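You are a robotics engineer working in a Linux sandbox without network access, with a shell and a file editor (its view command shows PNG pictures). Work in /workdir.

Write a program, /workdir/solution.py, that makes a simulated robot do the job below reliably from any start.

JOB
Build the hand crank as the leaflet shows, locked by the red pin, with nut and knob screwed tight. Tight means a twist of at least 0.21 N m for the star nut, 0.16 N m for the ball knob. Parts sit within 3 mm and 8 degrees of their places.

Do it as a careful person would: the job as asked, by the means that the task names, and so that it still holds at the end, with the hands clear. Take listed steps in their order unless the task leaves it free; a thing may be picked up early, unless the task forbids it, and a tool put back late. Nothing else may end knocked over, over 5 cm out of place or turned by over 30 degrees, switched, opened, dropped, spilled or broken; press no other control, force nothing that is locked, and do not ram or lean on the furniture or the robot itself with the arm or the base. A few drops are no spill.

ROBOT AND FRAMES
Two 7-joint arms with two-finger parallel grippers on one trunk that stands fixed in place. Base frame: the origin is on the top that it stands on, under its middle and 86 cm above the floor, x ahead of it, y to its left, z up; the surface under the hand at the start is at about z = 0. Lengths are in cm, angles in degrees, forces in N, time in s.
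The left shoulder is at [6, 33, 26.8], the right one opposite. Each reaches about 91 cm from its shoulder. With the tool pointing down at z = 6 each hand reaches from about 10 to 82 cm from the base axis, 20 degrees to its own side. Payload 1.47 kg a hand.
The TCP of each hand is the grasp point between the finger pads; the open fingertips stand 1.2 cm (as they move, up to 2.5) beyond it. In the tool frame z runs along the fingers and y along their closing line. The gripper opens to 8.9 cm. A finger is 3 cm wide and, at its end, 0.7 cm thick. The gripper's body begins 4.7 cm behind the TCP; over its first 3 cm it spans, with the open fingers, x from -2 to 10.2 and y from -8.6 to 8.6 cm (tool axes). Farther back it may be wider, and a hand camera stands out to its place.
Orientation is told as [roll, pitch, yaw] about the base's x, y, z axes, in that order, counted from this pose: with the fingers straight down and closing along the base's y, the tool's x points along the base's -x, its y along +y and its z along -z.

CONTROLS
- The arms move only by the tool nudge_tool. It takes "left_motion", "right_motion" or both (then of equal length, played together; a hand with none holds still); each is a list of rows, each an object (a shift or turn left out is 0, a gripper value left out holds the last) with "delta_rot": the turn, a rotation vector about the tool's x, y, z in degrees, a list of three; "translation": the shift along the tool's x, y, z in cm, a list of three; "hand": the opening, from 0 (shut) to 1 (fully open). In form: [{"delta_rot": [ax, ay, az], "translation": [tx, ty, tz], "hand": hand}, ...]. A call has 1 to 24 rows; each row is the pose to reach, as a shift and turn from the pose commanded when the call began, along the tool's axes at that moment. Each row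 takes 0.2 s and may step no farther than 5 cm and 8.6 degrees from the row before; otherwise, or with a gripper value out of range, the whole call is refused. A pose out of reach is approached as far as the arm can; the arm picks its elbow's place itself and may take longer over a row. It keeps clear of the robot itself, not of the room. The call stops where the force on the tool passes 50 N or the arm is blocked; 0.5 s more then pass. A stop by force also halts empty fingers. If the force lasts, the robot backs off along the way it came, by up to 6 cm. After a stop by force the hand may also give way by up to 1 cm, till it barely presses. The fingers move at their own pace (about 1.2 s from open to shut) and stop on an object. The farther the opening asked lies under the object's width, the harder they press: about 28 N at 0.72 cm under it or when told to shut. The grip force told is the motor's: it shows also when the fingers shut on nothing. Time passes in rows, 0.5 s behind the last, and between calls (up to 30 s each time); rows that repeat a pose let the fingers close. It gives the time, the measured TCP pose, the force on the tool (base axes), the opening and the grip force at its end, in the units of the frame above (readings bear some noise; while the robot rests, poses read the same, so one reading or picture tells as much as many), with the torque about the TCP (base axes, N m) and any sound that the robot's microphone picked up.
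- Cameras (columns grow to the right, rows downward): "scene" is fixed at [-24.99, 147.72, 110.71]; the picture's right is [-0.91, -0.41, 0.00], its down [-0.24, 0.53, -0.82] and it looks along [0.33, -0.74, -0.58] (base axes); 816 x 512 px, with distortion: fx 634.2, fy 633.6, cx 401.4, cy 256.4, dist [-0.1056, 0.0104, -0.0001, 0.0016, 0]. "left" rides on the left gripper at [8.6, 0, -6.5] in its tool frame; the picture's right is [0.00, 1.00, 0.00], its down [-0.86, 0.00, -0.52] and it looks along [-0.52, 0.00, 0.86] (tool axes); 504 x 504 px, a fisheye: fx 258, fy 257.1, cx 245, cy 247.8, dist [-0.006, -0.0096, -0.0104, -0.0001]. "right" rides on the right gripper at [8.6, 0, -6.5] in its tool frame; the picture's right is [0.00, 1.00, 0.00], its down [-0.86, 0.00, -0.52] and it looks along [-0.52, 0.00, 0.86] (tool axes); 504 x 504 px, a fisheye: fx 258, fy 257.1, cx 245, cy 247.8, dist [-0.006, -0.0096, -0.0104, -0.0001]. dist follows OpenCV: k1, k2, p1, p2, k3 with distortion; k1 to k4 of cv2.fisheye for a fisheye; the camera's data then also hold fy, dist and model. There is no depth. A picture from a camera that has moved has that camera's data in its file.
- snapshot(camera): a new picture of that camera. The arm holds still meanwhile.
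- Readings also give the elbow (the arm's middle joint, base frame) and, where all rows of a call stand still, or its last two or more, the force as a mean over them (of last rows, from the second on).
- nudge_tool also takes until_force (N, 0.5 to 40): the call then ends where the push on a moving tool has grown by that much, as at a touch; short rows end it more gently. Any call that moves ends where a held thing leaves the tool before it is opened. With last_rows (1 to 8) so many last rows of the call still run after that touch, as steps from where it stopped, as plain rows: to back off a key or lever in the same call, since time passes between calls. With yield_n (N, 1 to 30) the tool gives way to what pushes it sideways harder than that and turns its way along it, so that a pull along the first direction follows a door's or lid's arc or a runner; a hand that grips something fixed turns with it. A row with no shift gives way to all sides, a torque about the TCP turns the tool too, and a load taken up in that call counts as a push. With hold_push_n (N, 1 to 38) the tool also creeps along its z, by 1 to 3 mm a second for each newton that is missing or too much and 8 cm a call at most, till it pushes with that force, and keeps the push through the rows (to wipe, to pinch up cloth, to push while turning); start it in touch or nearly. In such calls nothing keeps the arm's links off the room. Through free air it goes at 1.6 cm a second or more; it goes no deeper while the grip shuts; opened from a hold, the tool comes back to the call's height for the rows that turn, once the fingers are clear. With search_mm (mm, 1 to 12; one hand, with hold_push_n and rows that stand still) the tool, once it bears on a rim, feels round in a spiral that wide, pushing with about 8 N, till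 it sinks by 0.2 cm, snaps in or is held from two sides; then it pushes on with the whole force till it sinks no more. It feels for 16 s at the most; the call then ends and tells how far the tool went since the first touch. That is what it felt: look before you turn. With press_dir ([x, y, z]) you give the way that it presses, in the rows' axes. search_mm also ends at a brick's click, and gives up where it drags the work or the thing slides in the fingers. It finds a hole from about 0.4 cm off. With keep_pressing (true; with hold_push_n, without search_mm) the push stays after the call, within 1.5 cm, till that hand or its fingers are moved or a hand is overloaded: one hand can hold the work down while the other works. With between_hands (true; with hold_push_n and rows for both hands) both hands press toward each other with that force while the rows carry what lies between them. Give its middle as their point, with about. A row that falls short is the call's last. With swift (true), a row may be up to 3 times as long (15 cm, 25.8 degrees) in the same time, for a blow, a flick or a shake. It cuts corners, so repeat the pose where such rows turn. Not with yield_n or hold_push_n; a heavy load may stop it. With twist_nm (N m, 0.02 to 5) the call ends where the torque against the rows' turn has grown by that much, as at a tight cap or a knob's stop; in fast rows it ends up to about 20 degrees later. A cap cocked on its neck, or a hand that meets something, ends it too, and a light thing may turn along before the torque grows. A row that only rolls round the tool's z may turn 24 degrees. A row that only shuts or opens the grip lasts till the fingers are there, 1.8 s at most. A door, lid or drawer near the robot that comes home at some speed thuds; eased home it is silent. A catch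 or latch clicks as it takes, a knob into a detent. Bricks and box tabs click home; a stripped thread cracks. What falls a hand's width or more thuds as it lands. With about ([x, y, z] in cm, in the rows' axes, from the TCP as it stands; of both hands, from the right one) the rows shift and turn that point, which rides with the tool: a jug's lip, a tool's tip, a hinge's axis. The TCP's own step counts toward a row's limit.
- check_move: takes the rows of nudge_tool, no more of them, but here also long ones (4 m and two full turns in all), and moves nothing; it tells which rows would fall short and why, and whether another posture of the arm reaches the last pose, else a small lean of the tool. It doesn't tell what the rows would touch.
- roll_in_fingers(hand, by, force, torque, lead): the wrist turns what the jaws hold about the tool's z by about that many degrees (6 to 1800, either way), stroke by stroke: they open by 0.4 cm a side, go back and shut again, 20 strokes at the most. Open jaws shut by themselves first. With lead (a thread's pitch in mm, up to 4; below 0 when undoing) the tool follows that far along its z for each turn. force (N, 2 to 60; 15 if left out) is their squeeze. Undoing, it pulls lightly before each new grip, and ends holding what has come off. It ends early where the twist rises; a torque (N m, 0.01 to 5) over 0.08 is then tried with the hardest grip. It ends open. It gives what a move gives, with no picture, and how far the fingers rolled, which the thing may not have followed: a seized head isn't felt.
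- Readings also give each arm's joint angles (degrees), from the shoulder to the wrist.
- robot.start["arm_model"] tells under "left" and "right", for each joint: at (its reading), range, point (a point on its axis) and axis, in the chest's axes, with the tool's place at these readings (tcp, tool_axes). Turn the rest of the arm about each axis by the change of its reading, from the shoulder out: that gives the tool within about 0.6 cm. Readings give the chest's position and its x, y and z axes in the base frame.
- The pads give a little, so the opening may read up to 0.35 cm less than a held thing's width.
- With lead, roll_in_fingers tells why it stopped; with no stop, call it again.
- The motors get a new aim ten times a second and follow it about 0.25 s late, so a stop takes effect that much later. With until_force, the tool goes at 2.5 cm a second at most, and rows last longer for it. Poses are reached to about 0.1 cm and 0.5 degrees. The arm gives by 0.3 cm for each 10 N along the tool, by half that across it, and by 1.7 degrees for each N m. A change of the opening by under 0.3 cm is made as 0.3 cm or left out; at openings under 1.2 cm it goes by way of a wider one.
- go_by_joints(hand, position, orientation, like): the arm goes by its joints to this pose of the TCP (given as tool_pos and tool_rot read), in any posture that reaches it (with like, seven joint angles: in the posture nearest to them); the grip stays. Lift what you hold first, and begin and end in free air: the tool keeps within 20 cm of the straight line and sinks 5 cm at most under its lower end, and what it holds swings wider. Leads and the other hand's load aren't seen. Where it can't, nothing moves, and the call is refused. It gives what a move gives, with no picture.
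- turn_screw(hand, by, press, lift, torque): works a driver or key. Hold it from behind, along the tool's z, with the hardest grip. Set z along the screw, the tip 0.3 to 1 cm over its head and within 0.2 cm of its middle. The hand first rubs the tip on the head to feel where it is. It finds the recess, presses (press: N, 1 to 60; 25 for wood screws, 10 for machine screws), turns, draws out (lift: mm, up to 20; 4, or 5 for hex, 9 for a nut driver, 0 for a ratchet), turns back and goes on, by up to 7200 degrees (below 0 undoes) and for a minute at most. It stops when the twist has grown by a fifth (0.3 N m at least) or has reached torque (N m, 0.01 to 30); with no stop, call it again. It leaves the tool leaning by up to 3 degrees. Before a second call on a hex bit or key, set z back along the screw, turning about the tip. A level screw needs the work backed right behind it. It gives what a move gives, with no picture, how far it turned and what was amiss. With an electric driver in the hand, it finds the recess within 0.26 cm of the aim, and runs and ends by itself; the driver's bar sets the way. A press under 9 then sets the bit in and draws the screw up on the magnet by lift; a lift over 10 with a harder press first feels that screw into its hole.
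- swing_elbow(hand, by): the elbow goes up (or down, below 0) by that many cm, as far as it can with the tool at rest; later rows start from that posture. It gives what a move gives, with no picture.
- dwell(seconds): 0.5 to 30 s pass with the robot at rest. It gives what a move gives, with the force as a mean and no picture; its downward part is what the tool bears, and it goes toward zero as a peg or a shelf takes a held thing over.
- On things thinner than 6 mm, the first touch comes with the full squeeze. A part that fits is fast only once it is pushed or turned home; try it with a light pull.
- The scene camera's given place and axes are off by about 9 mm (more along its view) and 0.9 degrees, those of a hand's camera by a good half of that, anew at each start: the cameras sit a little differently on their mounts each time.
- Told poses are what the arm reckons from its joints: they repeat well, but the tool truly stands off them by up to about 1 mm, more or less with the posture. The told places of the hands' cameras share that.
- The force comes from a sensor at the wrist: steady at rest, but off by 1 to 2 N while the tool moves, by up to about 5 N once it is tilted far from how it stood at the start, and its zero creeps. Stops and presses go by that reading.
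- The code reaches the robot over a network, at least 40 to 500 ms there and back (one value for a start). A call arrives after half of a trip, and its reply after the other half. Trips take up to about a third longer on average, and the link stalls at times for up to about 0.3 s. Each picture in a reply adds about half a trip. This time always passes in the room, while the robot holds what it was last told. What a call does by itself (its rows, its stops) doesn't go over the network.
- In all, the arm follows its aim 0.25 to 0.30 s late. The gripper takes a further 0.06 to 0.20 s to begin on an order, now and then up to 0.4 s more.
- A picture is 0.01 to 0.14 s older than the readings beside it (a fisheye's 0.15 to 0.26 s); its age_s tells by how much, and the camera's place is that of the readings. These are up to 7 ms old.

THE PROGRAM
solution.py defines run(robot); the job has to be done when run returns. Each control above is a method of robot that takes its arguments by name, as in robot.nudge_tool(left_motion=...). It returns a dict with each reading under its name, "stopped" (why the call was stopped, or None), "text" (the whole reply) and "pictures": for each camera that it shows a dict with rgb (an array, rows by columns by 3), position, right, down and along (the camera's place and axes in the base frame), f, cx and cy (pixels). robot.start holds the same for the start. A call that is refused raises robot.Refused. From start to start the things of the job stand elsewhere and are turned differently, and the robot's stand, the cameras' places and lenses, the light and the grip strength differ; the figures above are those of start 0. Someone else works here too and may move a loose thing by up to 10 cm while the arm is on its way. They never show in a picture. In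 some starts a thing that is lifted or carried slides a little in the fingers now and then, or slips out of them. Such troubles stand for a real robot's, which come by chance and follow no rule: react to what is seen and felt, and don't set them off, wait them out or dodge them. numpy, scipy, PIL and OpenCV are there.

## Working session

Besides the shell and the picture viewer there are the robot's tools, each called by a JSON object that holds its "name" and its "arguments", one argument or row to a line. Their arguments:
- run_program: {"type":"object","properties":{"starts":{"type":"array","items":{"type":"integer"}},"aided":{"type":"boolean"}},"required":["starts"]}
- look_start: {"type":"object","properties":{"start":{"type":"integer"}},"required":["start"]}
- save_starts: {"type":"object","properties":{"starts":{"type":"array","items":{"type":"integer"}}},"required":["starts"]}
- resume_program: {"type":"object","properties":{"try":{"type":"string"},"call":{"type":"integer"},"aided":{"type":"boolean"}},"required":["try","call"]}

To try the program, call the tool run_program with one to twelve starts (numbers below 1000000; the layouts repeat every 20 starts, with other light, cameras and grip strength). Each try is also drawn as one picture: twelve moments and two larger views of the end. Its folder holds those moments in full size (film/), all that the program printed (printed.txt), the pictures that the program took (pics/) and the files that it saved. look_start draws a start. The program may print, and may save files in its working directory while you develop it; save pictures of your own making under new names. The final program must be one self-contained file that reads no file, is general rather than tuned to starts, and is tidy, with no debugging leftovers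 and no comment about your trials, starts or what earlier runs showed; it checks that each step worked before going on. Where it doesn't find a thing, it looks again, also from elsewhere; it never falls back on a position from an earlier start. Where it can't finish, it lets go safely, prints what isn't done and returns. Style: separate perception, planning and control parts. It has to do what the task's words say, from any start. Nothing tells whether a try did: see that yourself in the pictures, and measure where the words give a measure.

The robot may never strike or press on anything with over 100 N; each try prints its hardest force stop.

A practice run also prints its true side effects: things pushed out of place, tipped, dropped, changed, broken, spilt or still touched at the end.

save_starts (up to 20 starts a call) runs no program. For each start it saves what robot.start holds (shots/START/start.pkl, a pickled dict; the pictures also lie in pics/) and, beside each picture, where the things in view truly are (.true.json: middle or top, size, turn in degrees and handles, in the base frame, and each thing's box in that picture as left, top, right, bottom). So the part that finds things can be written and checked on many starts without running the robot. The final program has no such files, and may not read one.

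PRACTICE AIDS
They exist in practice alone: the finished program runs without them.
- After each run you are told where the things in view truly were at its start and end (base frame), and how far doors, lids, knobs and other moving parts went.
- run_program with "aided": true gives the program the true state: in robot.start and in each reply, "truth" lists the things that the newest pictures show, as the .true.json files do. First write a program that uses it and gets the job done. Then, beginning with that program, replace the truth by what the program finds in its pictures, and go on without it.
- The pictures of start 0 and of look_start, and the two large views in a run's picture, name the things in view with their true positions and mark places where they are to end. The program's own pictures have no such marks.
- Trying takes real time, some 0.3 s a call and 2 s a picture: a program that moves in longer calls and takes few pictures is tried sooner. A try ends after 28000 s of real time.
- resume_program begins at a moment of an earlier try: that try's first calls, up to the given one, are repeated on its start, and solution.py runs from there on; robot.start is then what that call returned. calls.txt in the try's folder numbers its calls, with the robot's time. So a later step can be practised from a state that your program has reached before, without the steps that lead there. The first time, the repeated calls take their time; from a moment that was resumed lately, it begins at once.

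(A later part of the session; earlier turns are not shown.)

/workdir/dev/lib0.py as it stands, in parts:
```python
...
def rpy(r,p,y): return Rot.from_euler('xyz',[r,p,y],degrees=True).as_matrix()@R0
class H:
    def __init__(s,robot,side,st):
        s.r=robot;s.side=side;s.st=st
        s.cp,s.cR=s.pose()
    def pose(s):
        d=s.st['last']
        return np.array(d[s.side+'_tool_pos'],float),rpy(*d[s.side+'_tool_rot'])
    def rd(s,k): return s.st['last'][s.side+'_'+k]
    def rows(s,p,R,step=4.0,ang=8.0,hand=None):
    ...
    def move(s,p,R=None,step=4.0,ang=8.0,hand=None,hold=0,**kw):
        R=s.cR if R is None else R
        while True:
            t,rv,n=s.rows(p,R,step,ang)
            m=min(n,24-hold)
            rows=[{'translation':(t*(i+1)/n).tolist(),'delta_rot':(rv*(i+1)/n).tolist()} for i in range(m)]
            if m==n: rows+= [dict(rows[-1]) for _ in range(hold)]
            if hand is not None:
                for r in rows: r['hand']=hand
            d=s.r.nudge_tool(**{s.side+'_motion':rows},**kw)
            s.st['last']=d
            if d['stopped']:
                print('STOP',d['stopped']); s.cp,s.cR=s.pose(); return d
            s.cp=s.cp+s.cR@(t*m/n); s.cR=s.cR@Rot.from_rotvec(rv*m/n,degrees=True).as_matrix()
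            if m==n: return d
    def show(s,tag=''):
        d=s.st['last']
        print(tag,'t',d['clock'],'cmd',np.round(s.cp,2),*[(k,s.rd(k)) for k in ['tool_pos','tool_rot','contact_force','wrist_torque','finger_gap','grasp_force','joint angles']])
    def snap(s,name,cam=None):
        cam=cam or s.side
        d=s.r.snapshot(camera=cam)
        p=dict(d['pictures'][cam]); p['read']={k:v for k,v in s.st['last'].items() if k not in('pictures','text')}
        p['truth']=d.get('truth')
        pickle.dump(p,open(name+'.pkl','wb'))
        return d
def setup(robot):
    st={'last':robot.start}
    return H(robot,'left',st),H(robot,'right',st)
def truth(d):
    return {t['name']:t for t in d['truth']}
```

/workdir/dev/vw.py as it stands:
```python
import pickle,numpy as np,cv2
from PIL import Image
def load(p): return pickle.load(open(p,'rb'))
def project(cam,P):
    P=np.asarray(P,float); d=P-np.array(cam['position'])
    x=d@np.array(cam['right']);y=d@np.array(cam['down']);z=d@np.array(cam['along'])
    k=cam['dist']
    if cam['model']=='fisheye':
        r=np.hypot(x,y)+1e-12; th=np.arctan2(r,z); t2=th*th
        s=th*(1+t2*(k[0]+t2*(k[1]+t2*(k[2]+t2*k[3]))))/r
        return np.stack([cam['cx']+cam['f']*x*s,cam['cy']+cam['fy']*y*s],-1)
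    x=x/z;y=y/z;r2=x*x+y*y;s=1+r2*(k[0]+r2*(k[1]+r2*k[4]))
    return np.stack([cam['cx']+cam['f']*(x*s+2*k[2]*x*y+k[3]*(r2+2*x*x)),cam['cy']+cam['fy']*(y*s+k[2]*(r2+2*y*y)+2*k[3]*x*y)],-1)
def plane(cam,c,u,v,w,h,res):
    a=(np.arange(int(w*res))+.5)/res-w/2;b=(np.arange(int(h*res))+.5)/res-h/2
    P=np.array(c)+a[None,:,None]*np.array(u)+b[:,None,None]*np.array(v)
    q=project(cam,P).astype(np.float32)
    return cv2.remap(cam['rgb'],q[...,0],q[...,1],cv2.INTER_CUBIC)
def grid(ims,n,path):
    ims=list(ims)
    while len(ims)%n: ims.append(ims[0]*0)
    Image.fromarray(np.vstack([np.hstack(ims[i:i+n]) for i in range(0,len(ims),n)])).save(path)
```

View /workdir/v/a.png

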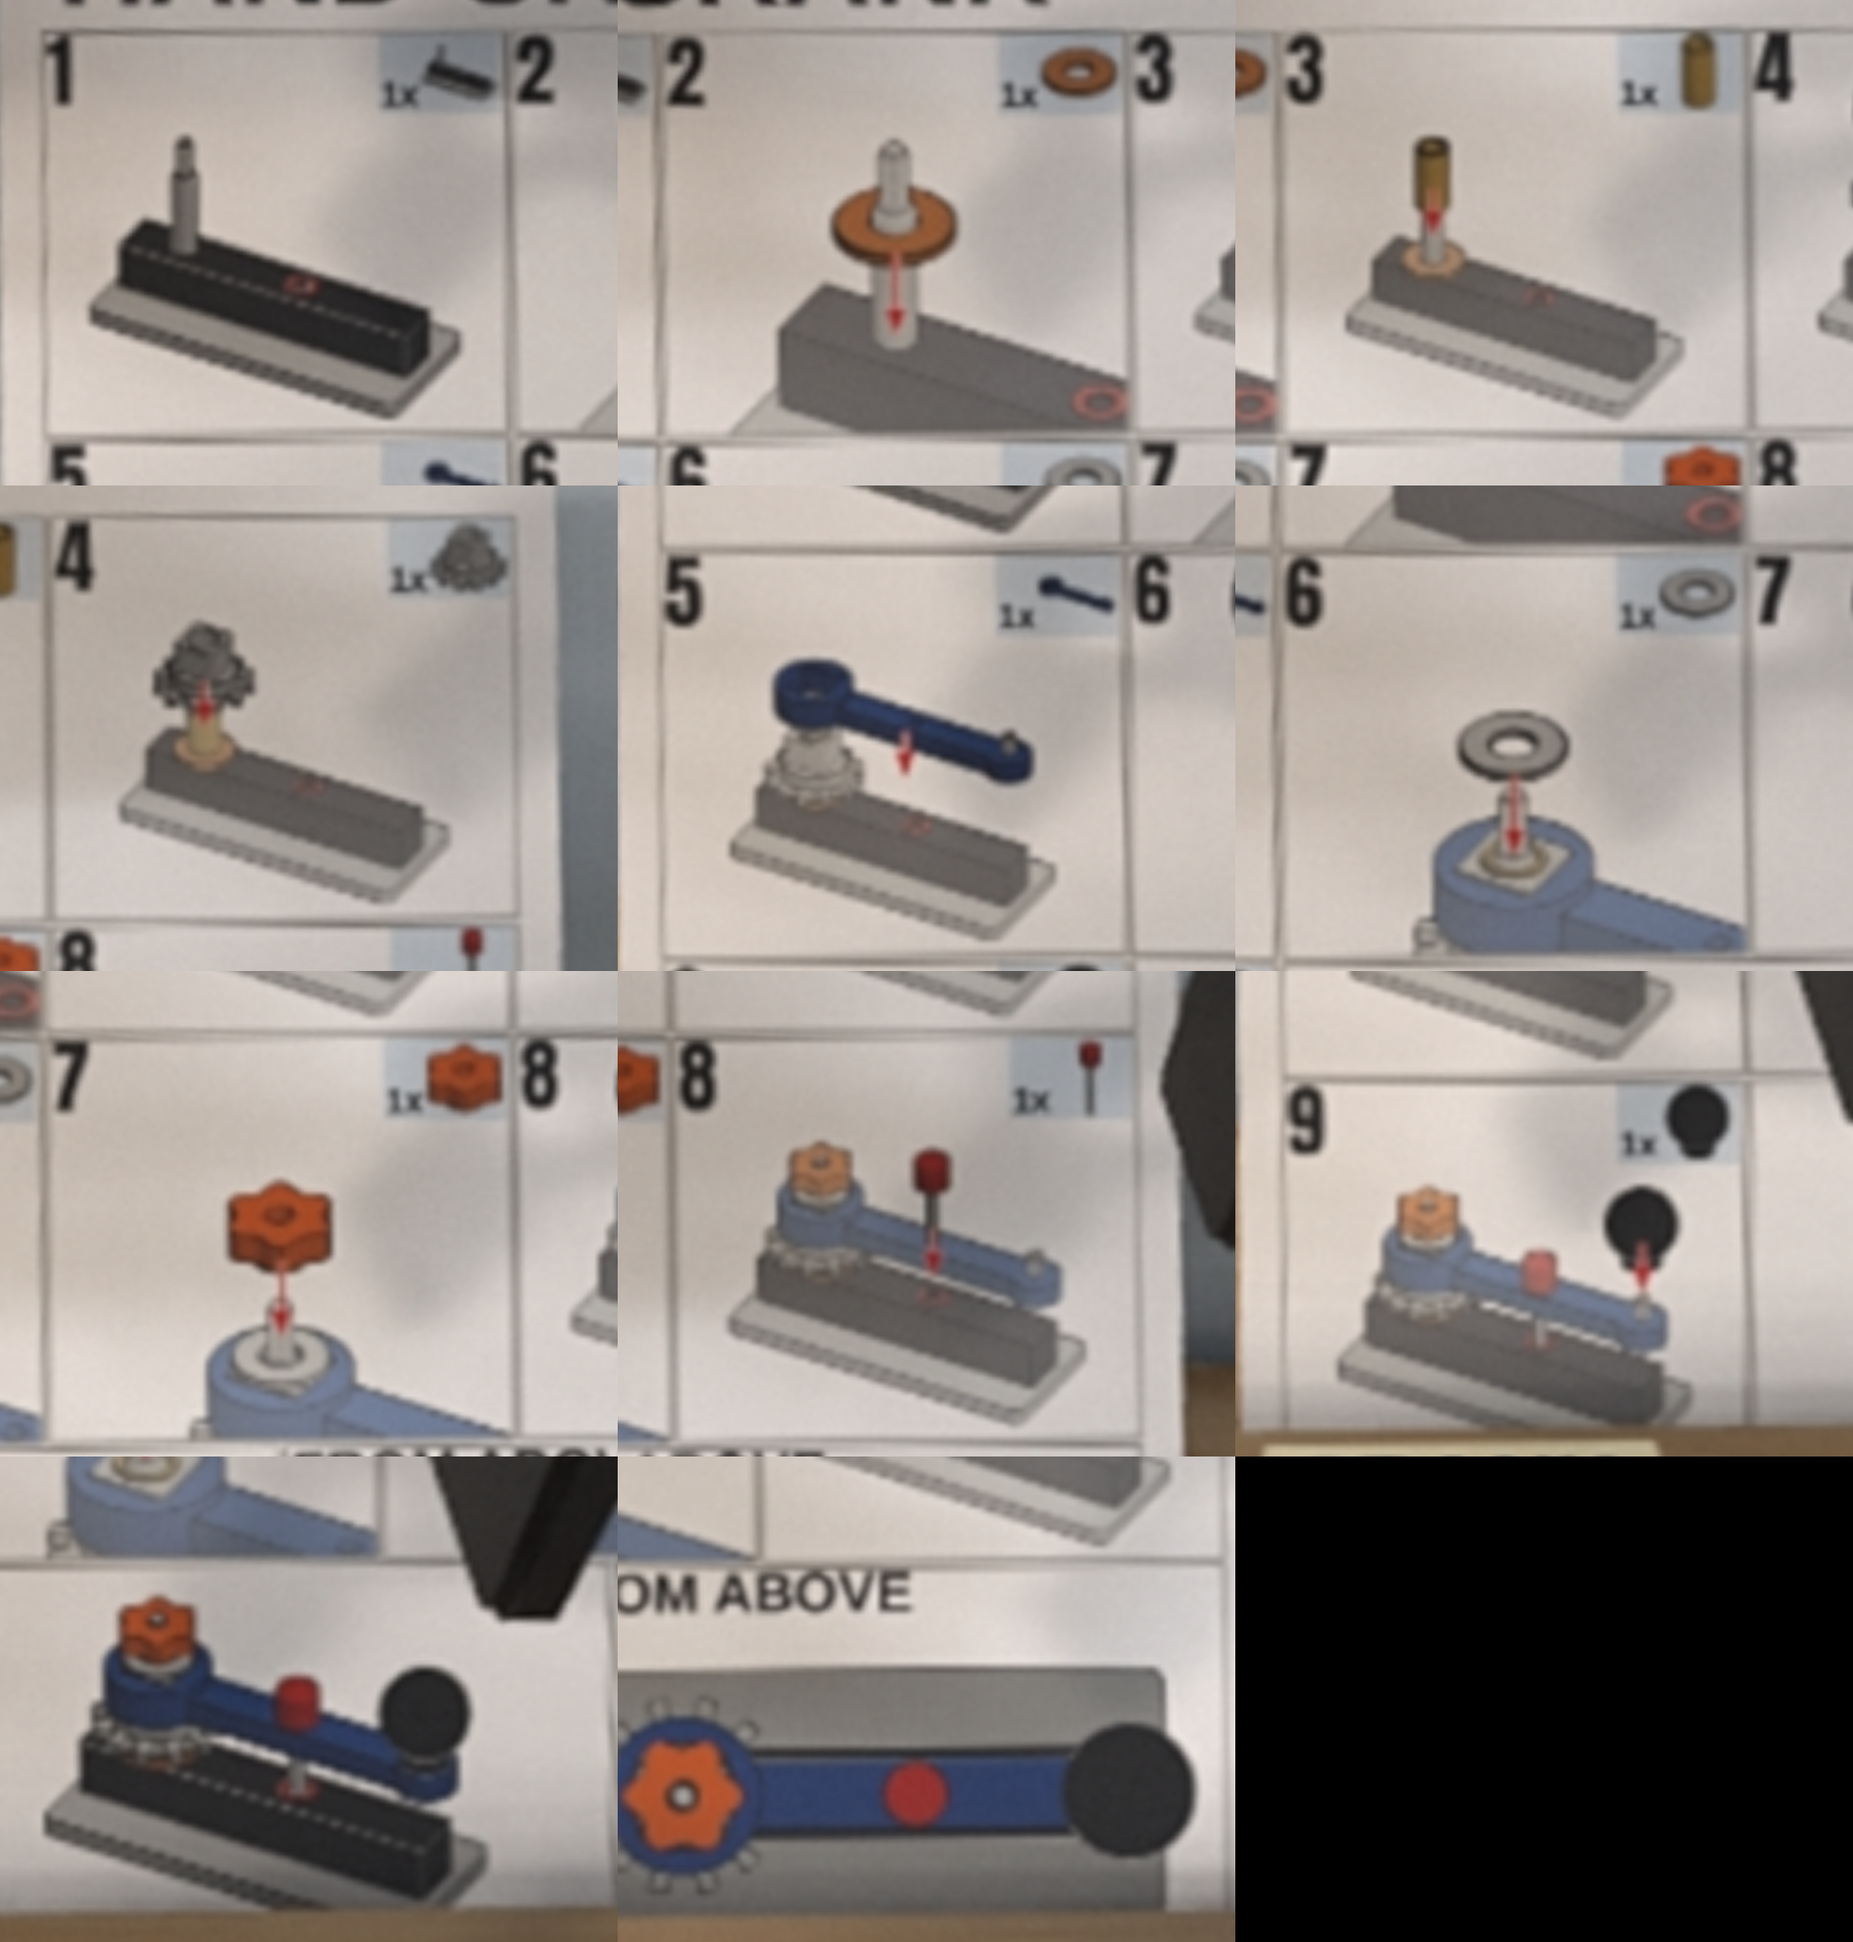

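```bash
cd /workdir; python3 - <<'E'
s=open('dev/lib0.py').read()
s=s.replace("""            if d['stopped']:
""","""            ex=extra(d)
            if ex: print('   EXTRA',ex)
            if d['stopped'] or 'short' in ex or 'reach' in ex:
""")
s=s.replace("class H:","""def extra(d):
    return ' | '.join(l for l in d['text'].split('\\n') if not l.startswith(('clock','left_','right_','chest','left joints allow','right joints allow')))
class H:""")
s=s.replace("*[(k,s.rd(k)) for k in","*[s.rd(k) for k in")
open('dev/lib0.py','w').write(s)
E
cat > dev/e2.py <<'E'
def run(robot):
    L,R=setup(robot)
    T=truth(robot.start)
    d=R.move([36,-25,30],rpy(0,0,0))
    L.move([36,30,30],rpy(0,0,-90)); L.show()
    L.move([36,30,22],rpy(0,0,-90)); L.show()
    off=np.array(T['star nut']['centre'][:2])-[26.3,12]
    P={'bush':(30.3,45.5,11),'bronze':(26.8,38,8),'steel':(25.8,30,8),'sprocket':(38.3,39,10),'spindle':(36.3,26.5,16),'hole':(36.3,19.5,16),'hub':(41.8,8,9),'stud':(41.8,-2,9),'pin':(31.3,-3.5,14),'knob':(28.3,4,11),'nut':(26.3,12,9)}
    for n,p in P.items():
        p=np.array(p)+[*off,0]
        L.move([*L.cp[:2],19])
        L.move([*p[:2],19],rpy(0,0,-90))
        for yaw in (-90,-135,-180,-45):
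            L.move(p,rpy(0,0,yaw),hold=1); L.show(f'{n} {yaw}')
            L.snap(f'{n}_{-yaw}')
E
cat dev/lib0.py dev/e2.py > solution.py
```

```text
(no output)
```

{"name": "run_program", "arguments": {
  "starts": [7],
  "aided": true
}}

```text
start 7: the program ran to its end; ended at 145 s after 113 calls; force stops 0; side effects: none; picture: runs/003_start7/film.png
truly, at the start (base frame, cm): bronze thrust washer middle [21.8, 38.0, 4.3], turned -90.0 degrees; brass bushing middle [25.3, 45.5, 5.2], turned -90.0 degrees; chain sprocket middle [33.3, 39.0, 5.1], turned -90.0 degrees; crank arm middle [36.8, 2.2, 4.5], turned -90.0 degrees; steel top washer middle [20.8, 30.0, 4.2], turned -90.0 degrees; lock pin middle [26.3, -3.5, 6.9], turned -90.0 degrees; star nut middle [21.3, 12.0, 4.1], turned -90.0 degrees; ball knob middle [23.3, 4.0, 5.3], turned -90.0 degrees; wing nut middle [53.4, 32.0, 38.1], turned 102.0 degrees; paint can lid middle [53.0, 60.0, 9.8], turned -90.0 degrees; bottom right sixteen-drawer parts cabinet drawer middle [56.3, 30.5, 38.9], slid to 0.0 (shut 0.0, open 12.5); crank leaflet middle [53.0, 18.0, 13.0], turned -90.0 degrees; blue paint can middle [53.0, 60.0, 4.9], turned -90.0 degrees; crank mount middle [31.3, 21.0, 8.1], turned -90.0 degrees; plywood sample middle [25.0, 61.0, 0.6], turned 90.0 degrees; crank parts board middle [29.3, 21.0, 4.3], turned -90.0 degrees
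truly, at the end (base frame, cm): bronze thrust washer middle [21.8, 38.0, 4.3], turned -90.0 degrees; brass bushing middle [25.3, 45.5, 5.2], turned -90.0 degrees; chain sprocket middle [33.3, 39.0, 5.1], turned -90.0 degrees; crank arm middle [36.8, 2.2, 4.5], turned -90.0 degrees; steel top washer middle [20.8, 30.0, 4.2], turned -90.0 degrees; lock pin middle [26.3, -3.5, 6.9], turned -90.0 degrees; star nut middle [21.3, 12.0, 4.1], turned -90.0 degrees; ball knob middle [23.3, 4.0, 5.3], turned -90.0 degrees; crank parts board middle [29.3, 21.0, 4.3], turned -90.0 degrees; crank mount middle [31.3, 21.0, 8.1], turned -90.0 degrees; nail middle [51.0, -25.0, 8.1], slid to 0.0 (shut 0.0, open 3.6); burred steel strip middle [36.0, -25.0, 0.3], turned 86.0 degrees; block with a started nail middle [51.0, -25.0, 3.2], turned 83.0 degrees; crank leaflet middle [53.0, 18.0, 13.0], turned -90.0 degrees; drill chuck middle [45.6, -43.5, 3.1], turned to 0.0 degrees (shut 0.0, open 360.0); corded drill middle [34.1, -50.1, 3.1], turned 180.0 degrees
truly, parts that move: bottom right sixteen-drawer parts cabinet drawer slides from 0 (shut) to 125 (open) mm: 0 at the start, 0 to 0 on the way, 0 at the end; nail slides from 0 (shut) to 36 (open) mm: 0 at the start, 0 to 0 on the way, 0 at the end; drill chuck turns from 0 (shut) to 360 (open) degrees: 0 at the start, 0 to 0 on the way, 0 at the end
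, -1.95, 8.94] [-0.1, 0.0, -135.0] [-0.1, 0.0, -0.1] [0.01, -0.02, 0.0] 8.89 0.1 [47.6, 11.1, 1.1, 128.2, -0.4, 40.8, 94.0]
stud -180 t 101.1 cmd [36.8 -2.   9. ] [36.81, -1.97, 8.94] [-0.1, 0.1, 179.9] [0.0, 0.1, 0.0] [0.0, 0.0, 0.0] 8.89 0.0 [42.6, 11.2, 6.1, 128.2, -2.0, 40.7, 50.1]
stud -45 t 105.6 cmd [36.8 -2.   9. ] [36.82, -2.0, 9.0] [-0.3, -0.1, -44.8] [0.2, 0.0, 0.1] [0.01, 0.02, -0.01] 8.89 0.1 [83.3, 13.5, -35.2, 128.0, 12.1, 41.4, 174.9]
pin -90 t 110.1 cmd [26.3 -3.5 14. ] [26.32, -3.51, 14.01] [-0.2, -0.1, -90.0] [0.0, -0.1, -0.1] [0.01, -0.01, 0.01] 8.89 0.2 [156.2, 21.6, -98.0, 134.4, 27.7, 52.2, 129.8]
pin -135 t 112.2 cmd [26.3 -3.5 14. ] [26.28, -3.51, 13.99] [-0.2, -0.2, -134.9] [0.0, -0.1, -0.1] [0.03, 0.01, 0.0] 8.89 0.1 [160.6, 14.3, -101.3, 135.0, 18.9, 49.5, 91.5]
pin -180 t 114.4 cmd [26.3 -3.5 14. ] [26.27, -3.5, 13.97] [-0.1, -0.2, 179.9] [0.2, 0.1, -0.1] [0.0, 0.02, 0.0] 8.89 0.1 [161.5, 13.1, -101.9, 135.1, 17.2, 49.2, 47.6]
pin -45 t 118.8 cmd [26.3 -3.5 14. ] [26.28, -3.52, 14.0] [0.1, -0.1, -45.2] [0.2, 0.1, 0.0] [-0.01, 0.02, 0.0] 8.89 0.0 [149.8, 45.4, -97.4, 131.9, 50.3, 66.2, 158.3]
knob -90 t 123.0 cmd [23.3  4.  11. ] [23.23, 4.04, 10.98] [-0.3, 0.1, -90.1] [0.1, -0.1, 0.3] [0.02, 0.01, 0.0] 8.89 0.0 [162.2, 53.9, -105.5, 148.4, 57.7, 67.4, 105.4]
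knob -135 t 125.1 cmd [23.3  4.  11. ] [23.28, 3.97, 10.96] [0.0, -0.3, -135.2] [0.2, -0.1, 0.1] [0.01, 0.03, -0.02] 8.89 0.0 [165.9, 45.0, -107.3, 149.3, 51.6, 60.1, 64.8]
knob -180 t 127.2 cmd [23.3  4.  11. ] [23.29, 4.02, 10.99] [0.0, -0.1, 180.0] [0.2, 0.0, -0.3] [-0.01, 0.01, 0.0] 8.89 0.1 [169.3, 39.0, -109.7, 150.1, 46.1, 55.5, 24.0]
knob -45 t 131.6 cmd [23.3  4.  11. ] [23.3, 3.98, 10.97] [0.1, -0.2, -45.1] [0.1, -0.1, -0.1] [0.02, 0.01, 0.01] 8.89 0.1 [158.8, 65.0, -104.6, 147.5, 64.5, 76.2, 146.0]
nut -90 t 136.0 cmd [21.3 12.   9. ] [21.26, 12.03, 9.01] [-0.1, -0.2, -90.0] [0.2, -0.1, 0.1] [0.02, 0.02, 0.0] 8.89 0.0 [165.5, 79.5, -108.2, 162.3, 69.7, 85.4, 92.3]
nut -135 t 138.1 cmd [21.3 12.   9. ] [21.3, 12.04, 9.0] [-0.2, -0.3, -134.9] [0.2, -0.1, 0.0] [0.03, 0.02, -0.01] 8.89 0.2 [167.4, 73.0, -109.3, 162.6, 66.9, 79.7, 49.2]
nut -180 t 140.3 cmd [21.3 12.   9. ] [21.3, 12.03, 8.98] [-0.1, 0.1, -180.0] [0.1, 0.0, 0.0] [0.01, 0.0, 0.01] 8.89 0.0 [170.5, 66.8, -110.7, 163.2, 63.6, 73.5, 6.9]
nut -45 t 144.7 cmd [21.3 12.   9. ] [21.29, 12.02, 8.96] [-0.3, -0.1, -44.9] [0.1, -0.1, 0.3] [0.03, 0.01, 0.0] 8.89 0.0 [163.4, 85.1, -107.4, 162.0, 72.2, 90.7, 135.7]
```

```bash
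cd /workdir; cat runs/003_start7/printed.txt | cut -c1-330| head -48; cd dev; python3 -c "
from vw import *
N='bush bronze steel sprocket spindle hole hub stud pin knob nut'.split()
c=[load(f'../runs/003_start7/{n}_{y}.pkl') for n in N for y in (90,)]
grid([x['rgb'] for x in c],4,'../v/a.png')
"
```

```text
 t 5.4 cmd [36. 30. 30.] [35.97, 29.98, 30.0] [0.0, 0.3, -90.0] [0.3, 0.0, -0.4] [0.02, 0.04, 0.0] 8.89 0.1 [-11.8, -36.2, 13.3, 136.2, 7.6, 79.4, 87.7]
 t 6.4 cmd [36. 30. 22.] [36.05, 30.04, 22.04] [-0.1, 0.2, -89.8] [-0.5, -0.1, 0.1] [0.01, -0.08, -0.01] 8.89 0.0 [-11.4, -34.5, 15.1, 148.1, 9.1, 65.8, 87.6]
bush -90 t 10.2 cmd [25.3 45.5 11. ] [25.3, 45.49, 10.95] [-0.1, 0.2, -89.8] [0.0, -0.1, 0.0] [0.01, 0.0, -0.01] 8.89 0.0 [-26.6, -42.1, -7.5, 172.5, -6.9, 49.4, 62.5]
bush -135 t 12.4 cmd [25.3 45.5 11. ] [25.32, 45.49, 10.96] [0.0, 0.1, -134.9] [0.1, -0.2, 0.2] [0.05, 0.03, 0.01] 8.89 0.0 [-17.7, -43.3, -18.4, 172.2, -16.4, 50.6, 24.3]
bush -180 t 14.5 cmd [25.3 45.5 11. ] [25.28, 45.51, 10.98] [0.0, 0.2, 180.0] [-0.1, -0.1, -0.1] [0.01, -0.02, 0.0] 8.89 0.0 [-9.9, -45.6, -27.9, 171.7, -24.7, 52.9, -14.8]
bush -45 t 18.9 cmd [25.3 45.5 11. ] [25.35, 45.52, 11.03] [-0.1, 0.2, -45.0] [0.1, 0.0, -0.2] [0.0, 0.01, -0.01] 8.89 0.1 [-34.7, -41.5, 2.4, 172.2, 1.9, 49.4, 100.8]
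bronze -90 t 23.7 cmd [21.8 38.   8. ] [21.79, 37.94, 8.03] [0.1, 0.0, -90.2] [0.0, -0.1, 0.0] [0.03, -0.01, 0.0] 8.89 0.0 [23.0, -91.2, -61.9, 181.2, -61.9, 90.6, 113.8]
bronze -135 t 25.9 cmd [21.8 38.   8. ] [21.82, 37.98, 8.02] [0.2, 0.0, -134.9] [-0.1, -0.1, 0.1] [0.03, -0.02, 0.0] 8.89 0.0 [26.7, -98.1, -65.9, 180.4, -65.7, 97.8, 72.2]
bronze -180 t 28.0 cmd [21.8 38.   8. ] [21.83, 38.01, 8.01] [0.1, 0.0, 180.0] [-0.2, 0.0, 0.2] [0.0, -0.02, 0.0] 8.89 0.1 [28.4, -100.9, -67.3, 180.0, -67.1, 100.8, 28.4]
bronze -45 t 32.4 cmd [21.8 38.   8. ] [21.84, 38.02, 7.99] [0.0, 0.0, -45.1] [0.1, -0.1, -0.1] [0.03, 0.01, -0.01] 8.89 0.0 [23.2, -91.0, -62.2, 181.0, -62.2, 90.5, 159.0]
   EXTRA left hand out of reach, approached as far as the arm can: row 2 (row 2: the arm would meet the robot's body; short by 3.0 cm and 0.0 degrees)
STOP None
steel -90 t 37.3 cmd [20.8  30.03 14.72] [20.8, 30.03, 14.72] [0.0, 0.1, -90.0] [0.0, -0.1, -0.1] [0.02, 0.0, 0.0] 8.89 0.1 [14.8, -78.3, -3.5, 178.5, -3.6, 79.8, 104.7]
   EXTRA left hand out of reach, approached as far as the arm can: row 1 (row 1: the arm would meet the robot's body; short by 1.1 cm and 8.0 degrees)
STOP None
steel -135 t 38.2 cmd [20.8  30.03 14.73] [20.8, 30.03, 14.73] [0.0, 0.1, -90.0] [0.0, -0.1, 0.0] [0.01, 0.0, 0.01] 8.89 0.1 [14.8, -78.3, -3.5, 178.5, -3.6, 79.8, 104.7]
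   EXTRA left hand out of reach, approached as far as the arm can: row 1 (row 1: the arm would meet the robot's body; short by 0.6 cm and 8.0 degrees)
STOP None
steel -180 t 39.2 cmd [20.8  30.03 14.73] [20.8, 30.03, 14.73] [0.0, 0.1, -90.0] [0.0, -0.1, 0.0] [0.02, 0.0, 0.01] 8.89 0.0 [14.8, -78.3, -3.5, 178.5, -3.6, 79.8, 104.7]
   EXTRA left hand out of reach, approached as far as the arm can: row 5 (row 5: joint 4, 7 at its end (1 is at the shoulder); short by 0.8 cm and 5.0 degrees)
STOP None
steel -45 t 41.0 cmd [20.9  30.    9.93] [20.9, 30.0, 9.93] [-0.1, 0.0, -57.7] [0.0, 0.0, 0.0] [0.01, -0.01, 0.0] 8.89 0.0 [51.8, -98.9, -54.7, 181.2, -54.5, 98.1, 175.1]
sprocket -90 t 45.4 cmd [33.3 39.  10. ] [33.3, 38.98, 9.97] [-0.2, 0.1, -89.9] [-0.1, 0.1, 0.0] [-0.01, -0.02, -0.01] 8.89 0.1 [59.3, -74.4, -71.3, 158.1, -67.0, 82.5, 128.5]
sprocket -135 t 47.6 cmd [33.3 39.  10. ] [33.27, 38.98, 9.93] [0.0, 0.0, -135.2] [0.1, -0.1, -0.1] [0.02, 0.01, 0.0] 8.89 0.0 [61.2, -80.6, -71.9, 157.9, -69.9, 88.0, 85.1]
sprocket -180 t 49.7 cmd [33.3 39.  10. ] [33.3, 39.03, 9.95] [0.0, 0.0, 179.9] [-0.2, 0.0, -0.1] [0.01, -0.03, 0.0] 8.89 0.1 [63.2, -86.3, -72.2, 157.5, -72.1, 93.3, 41.6]
sprocket -45 t 54.1 cmd [33.3 39.  10. ] [33.28, 39.02, 9.97] [-0.1, 0.2, -44.8] [0.0, -0.1, -0.2] [0.02, 0.0, 0.0] 8.89 0.1 [56.5, -67.6, -70.2, 158.7, -63.6, 76.2, 171.0]
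spindle -90 t 58.2 cmd [31.3 26.5 16. ] [31.23, 26.49, 15.96] [0.0, -0.1, -89.9] [0.0, 0.1, 0.0] [0.0, 0.0, 0.01] 8.89 0.1 [70.9, -61.9, -51.4, 158.6, -45.1, 76.2, 143.9]
spindle -135 t 60.4 cmd [31.3 26.5 16. ] [31.31, 26.5, 16.03] [0.0, -0.2, -135.3] [0.0, 0.0, -0.2] [0.01, -0.01, 0.0] 8.89 0.1 [78.2, -70.2, -55.5, 157.4, -51.1, 83.8, 104.3]
spindle -180 t 62.5 cmd [31.3 26.5 16. ] [31.33, 26.5, 16.0] [0.2, -0.2, -180.0] [0.0, -0.1, -0.1] [0.01, 0.0, 0.0] 8.89 0.0 [84.4, -78.6, -57.8, 156.4, -55.8, 91.5, 64.6]
spindle -45 t 66.9 cmd [31.3 26.5 16. ] [31.3, 26.51, 15.89] [0.1, 0.2, -45.2] [-0.1, -0.1, 0.1] [0.02, -0.01, 0.01] 8.89 0.0 [53.8, -48.2, -38.1, 160.5, -30.8, 64.5, 175.4]
hole -90 t 70.7 cmd [31.3 19.5 16. ] [31.28, 19.48, 15.96] [-0.1, 0.0, -89.7] [-0.1, -0.1, 0.1] [0.02, -0.01, 0.01] 8.89 0.0 [63.4, -38.6, -34.6, 157.0, -24.5, 58.8, 138.7]
hole -135 t 72.9 cmd [31.3 19.5 16. ] [31.33, 19.45, 15.98] [-0.1, -0.1, -135.0] [0.1, 0.0, -0.2] [0.02, 0.0, 0.0] 8.89 0.1 [73.4, -43.5, -43.6, 156.1, -32.3, 62.6, 100.1]
hole -180 t 75.0 cmd [31.3 19.5 16. ] [31.3, 19.48, 16.01] [0.1, -0.1, -179.9] [0.0, 0.0, 0.0] [0.0, 0.01, 0.01] 8.89 0.1 [82.0, -50.0, -50.5, 155.3, -39.7, 67.7, 61.6]
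hole -45 t 79.4 cmd [31.3 19.5 16. ] [31.27, 19.48, 15.97] [0.1, 0.1, -45.0] [0.0, -0.4, 0.1] [0.06, 0.0, 0.0] 8.89 0.0 [48.3, -34.2, -20.0, 157.7, -13.5, 55.7, 174.3]
hub -90 t 83.6 cmd [36.8  8.   9. ] [36.78, 8.03, 8.98] [0.1, 0.2, -89.8] [-0.1, 0.1, 0.2] [0.0, -0.03, 0.0] 8.89 0.0 [55.3, -0.4, -16.2, 142.9, -0.5, 37.6, 129.7]
hub -135 t 85.8 cmd [36.8  8.   9. ] [36.82, 8.0, 8.98] [-0.2, -0.1, -135.0] [0.0, 0.1, 0.0] [0.0, -0.01, -0.01] 8.89 0.0 [54.2, -0.2, -15.1, 142.6, 0.0, 37.8, 84.1]
hub -180 t 87.9 cmd [36.8  8.   9. ] [36.82, 7.98, 8.96] [-0.2, -0.1, 179.9] [0.1, -0.1, -0.1] [0.02, 0.01, 0.0] 8.89 0.0 [53.1, -0.2, -14.0, 142.6, -0.3, 37.8, 39.2]
hub -45 t 92.3 cmd [36.8  8.   9. ] [36.79, 7.97, 8.94] [-0.1, 0.0, -44.9] [0.1, 0.0, 0.0] [0.01, 0.01, 0.0] 8.89 0.0 [49.4, -0.2, -10.4, 142.8, 0.1, 37.4, 174.1]
stud -90 t 96.8 cmd [36.8 -2.   9. ] [36.76, -1.96, 8.93] [-0.1, 0.0, -89.9] [0.2, 0.0, 0.1] [0.01, 0.03, 0.02] 8.89 0.1 [52.5, 11.1, -3.9, 128.2, 1.2, 40.7, 137.8]
stud -135 t 99.0 cmd [36.8 -2.   9. ] [36.8, -1.95, 8.94] [-0.1, 0.0, -135.0] [-0.1, 0.0, -0.1] [0.01, -0.02, 0.0] 8.89 0.1 [47.6, 11.1, 1.1, 128.2, -0.4, 40.8, 94.0]
stud -180 t 101.1 cmd [36.8 -2.   9. ] [36.81, -1.97, 8.94] [-0.1, 0.1, 179.9] [0.0, 0.1, 0.0] [0.0, 0.0, 0.0] 8.89 0.0 [42.6, 11.2, 6.1, 128.2, -2.0, 40.7, 50.1]
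stud -45 t 105.6 cmd [36.8 -2.   9. ] [36.82, -2.0, 9.0] [-0.3, -0.1, -44.8] [0.2, 0.0, 0.1] [0.01, 0.02, -0.01] 8.89 0.1 [83.3, 13.5, -35.2, 128.0, 12.1, 41.4, 174.9]
pin -90 t 110.1 cmd [26.3 -3.5 14. ] [26.32, -3.51, 14.01] [-0.2, -0.1, -90.0] [0.0, -0.1, -0.1] [0.01, -0.01, 0.01] 8.89 0.2 [156.2, 21.6, -98.0, 134.4, 27.7, 52.2, 129.8]
pin -135 t 112.2 cmd [26.3 -3.5 14. ] [26.28, -3.51, 13.99] [-0.2, -0.2, -134.9] [0.0, -0.1, -0.1] [0.03, 0.01, 0.0] 8.89 0.1 [160.6, 14.3, -101.3, 135.0, 18.9, 49.5, 91.5]
pin -180 t 114.4 cmd [26.3 -3.5 14. ] [26.27, -3.5, 13.97] [-0.1, -0.2, 179.9] [0.2, 0.1, -0.1] [0.0, 0.02, 0.0] 8.89 0.1 [161.5, 13.1, -101.9, 135.1, 17.2, 49.2, 47.6]
pin -45 t 118.8 cmd [26.3 -3.5 14. ] [26.28, -3.52, 14.0] [0.1, -0.1, -45.2] [0.2, 0.1, 0.0] [-0.01, 0.02, 0.0] 8.89 0.0 [149.8, 45.4, -97.4, 131.9, 50.3, 66.2, 158.3]
knob -90 t 123.0 cmd [23.3  4.  11. ] [23.23, 4.04, 10.98] [-0.3, 0.1, -90.1] [0.1, -0.1, 0.3] [0.02, 0.01, 0.0] 8.89 0.0 [162.2, 53.9, -105.5, 148.4, 57.7, 67.4, 105.4]
knob -135 t 125.1 cmd [23.3  4.  11. ] [23.28, 3.97, 10.96] [0.0, -0.3, -135.2] [0.2, -0.1, 0.1] [0.01, 0.03, -0.02] 8.89 0.0 [165.9, 45.0, -107.3, 149.3, 51.6, 60.1, 64.8]
```

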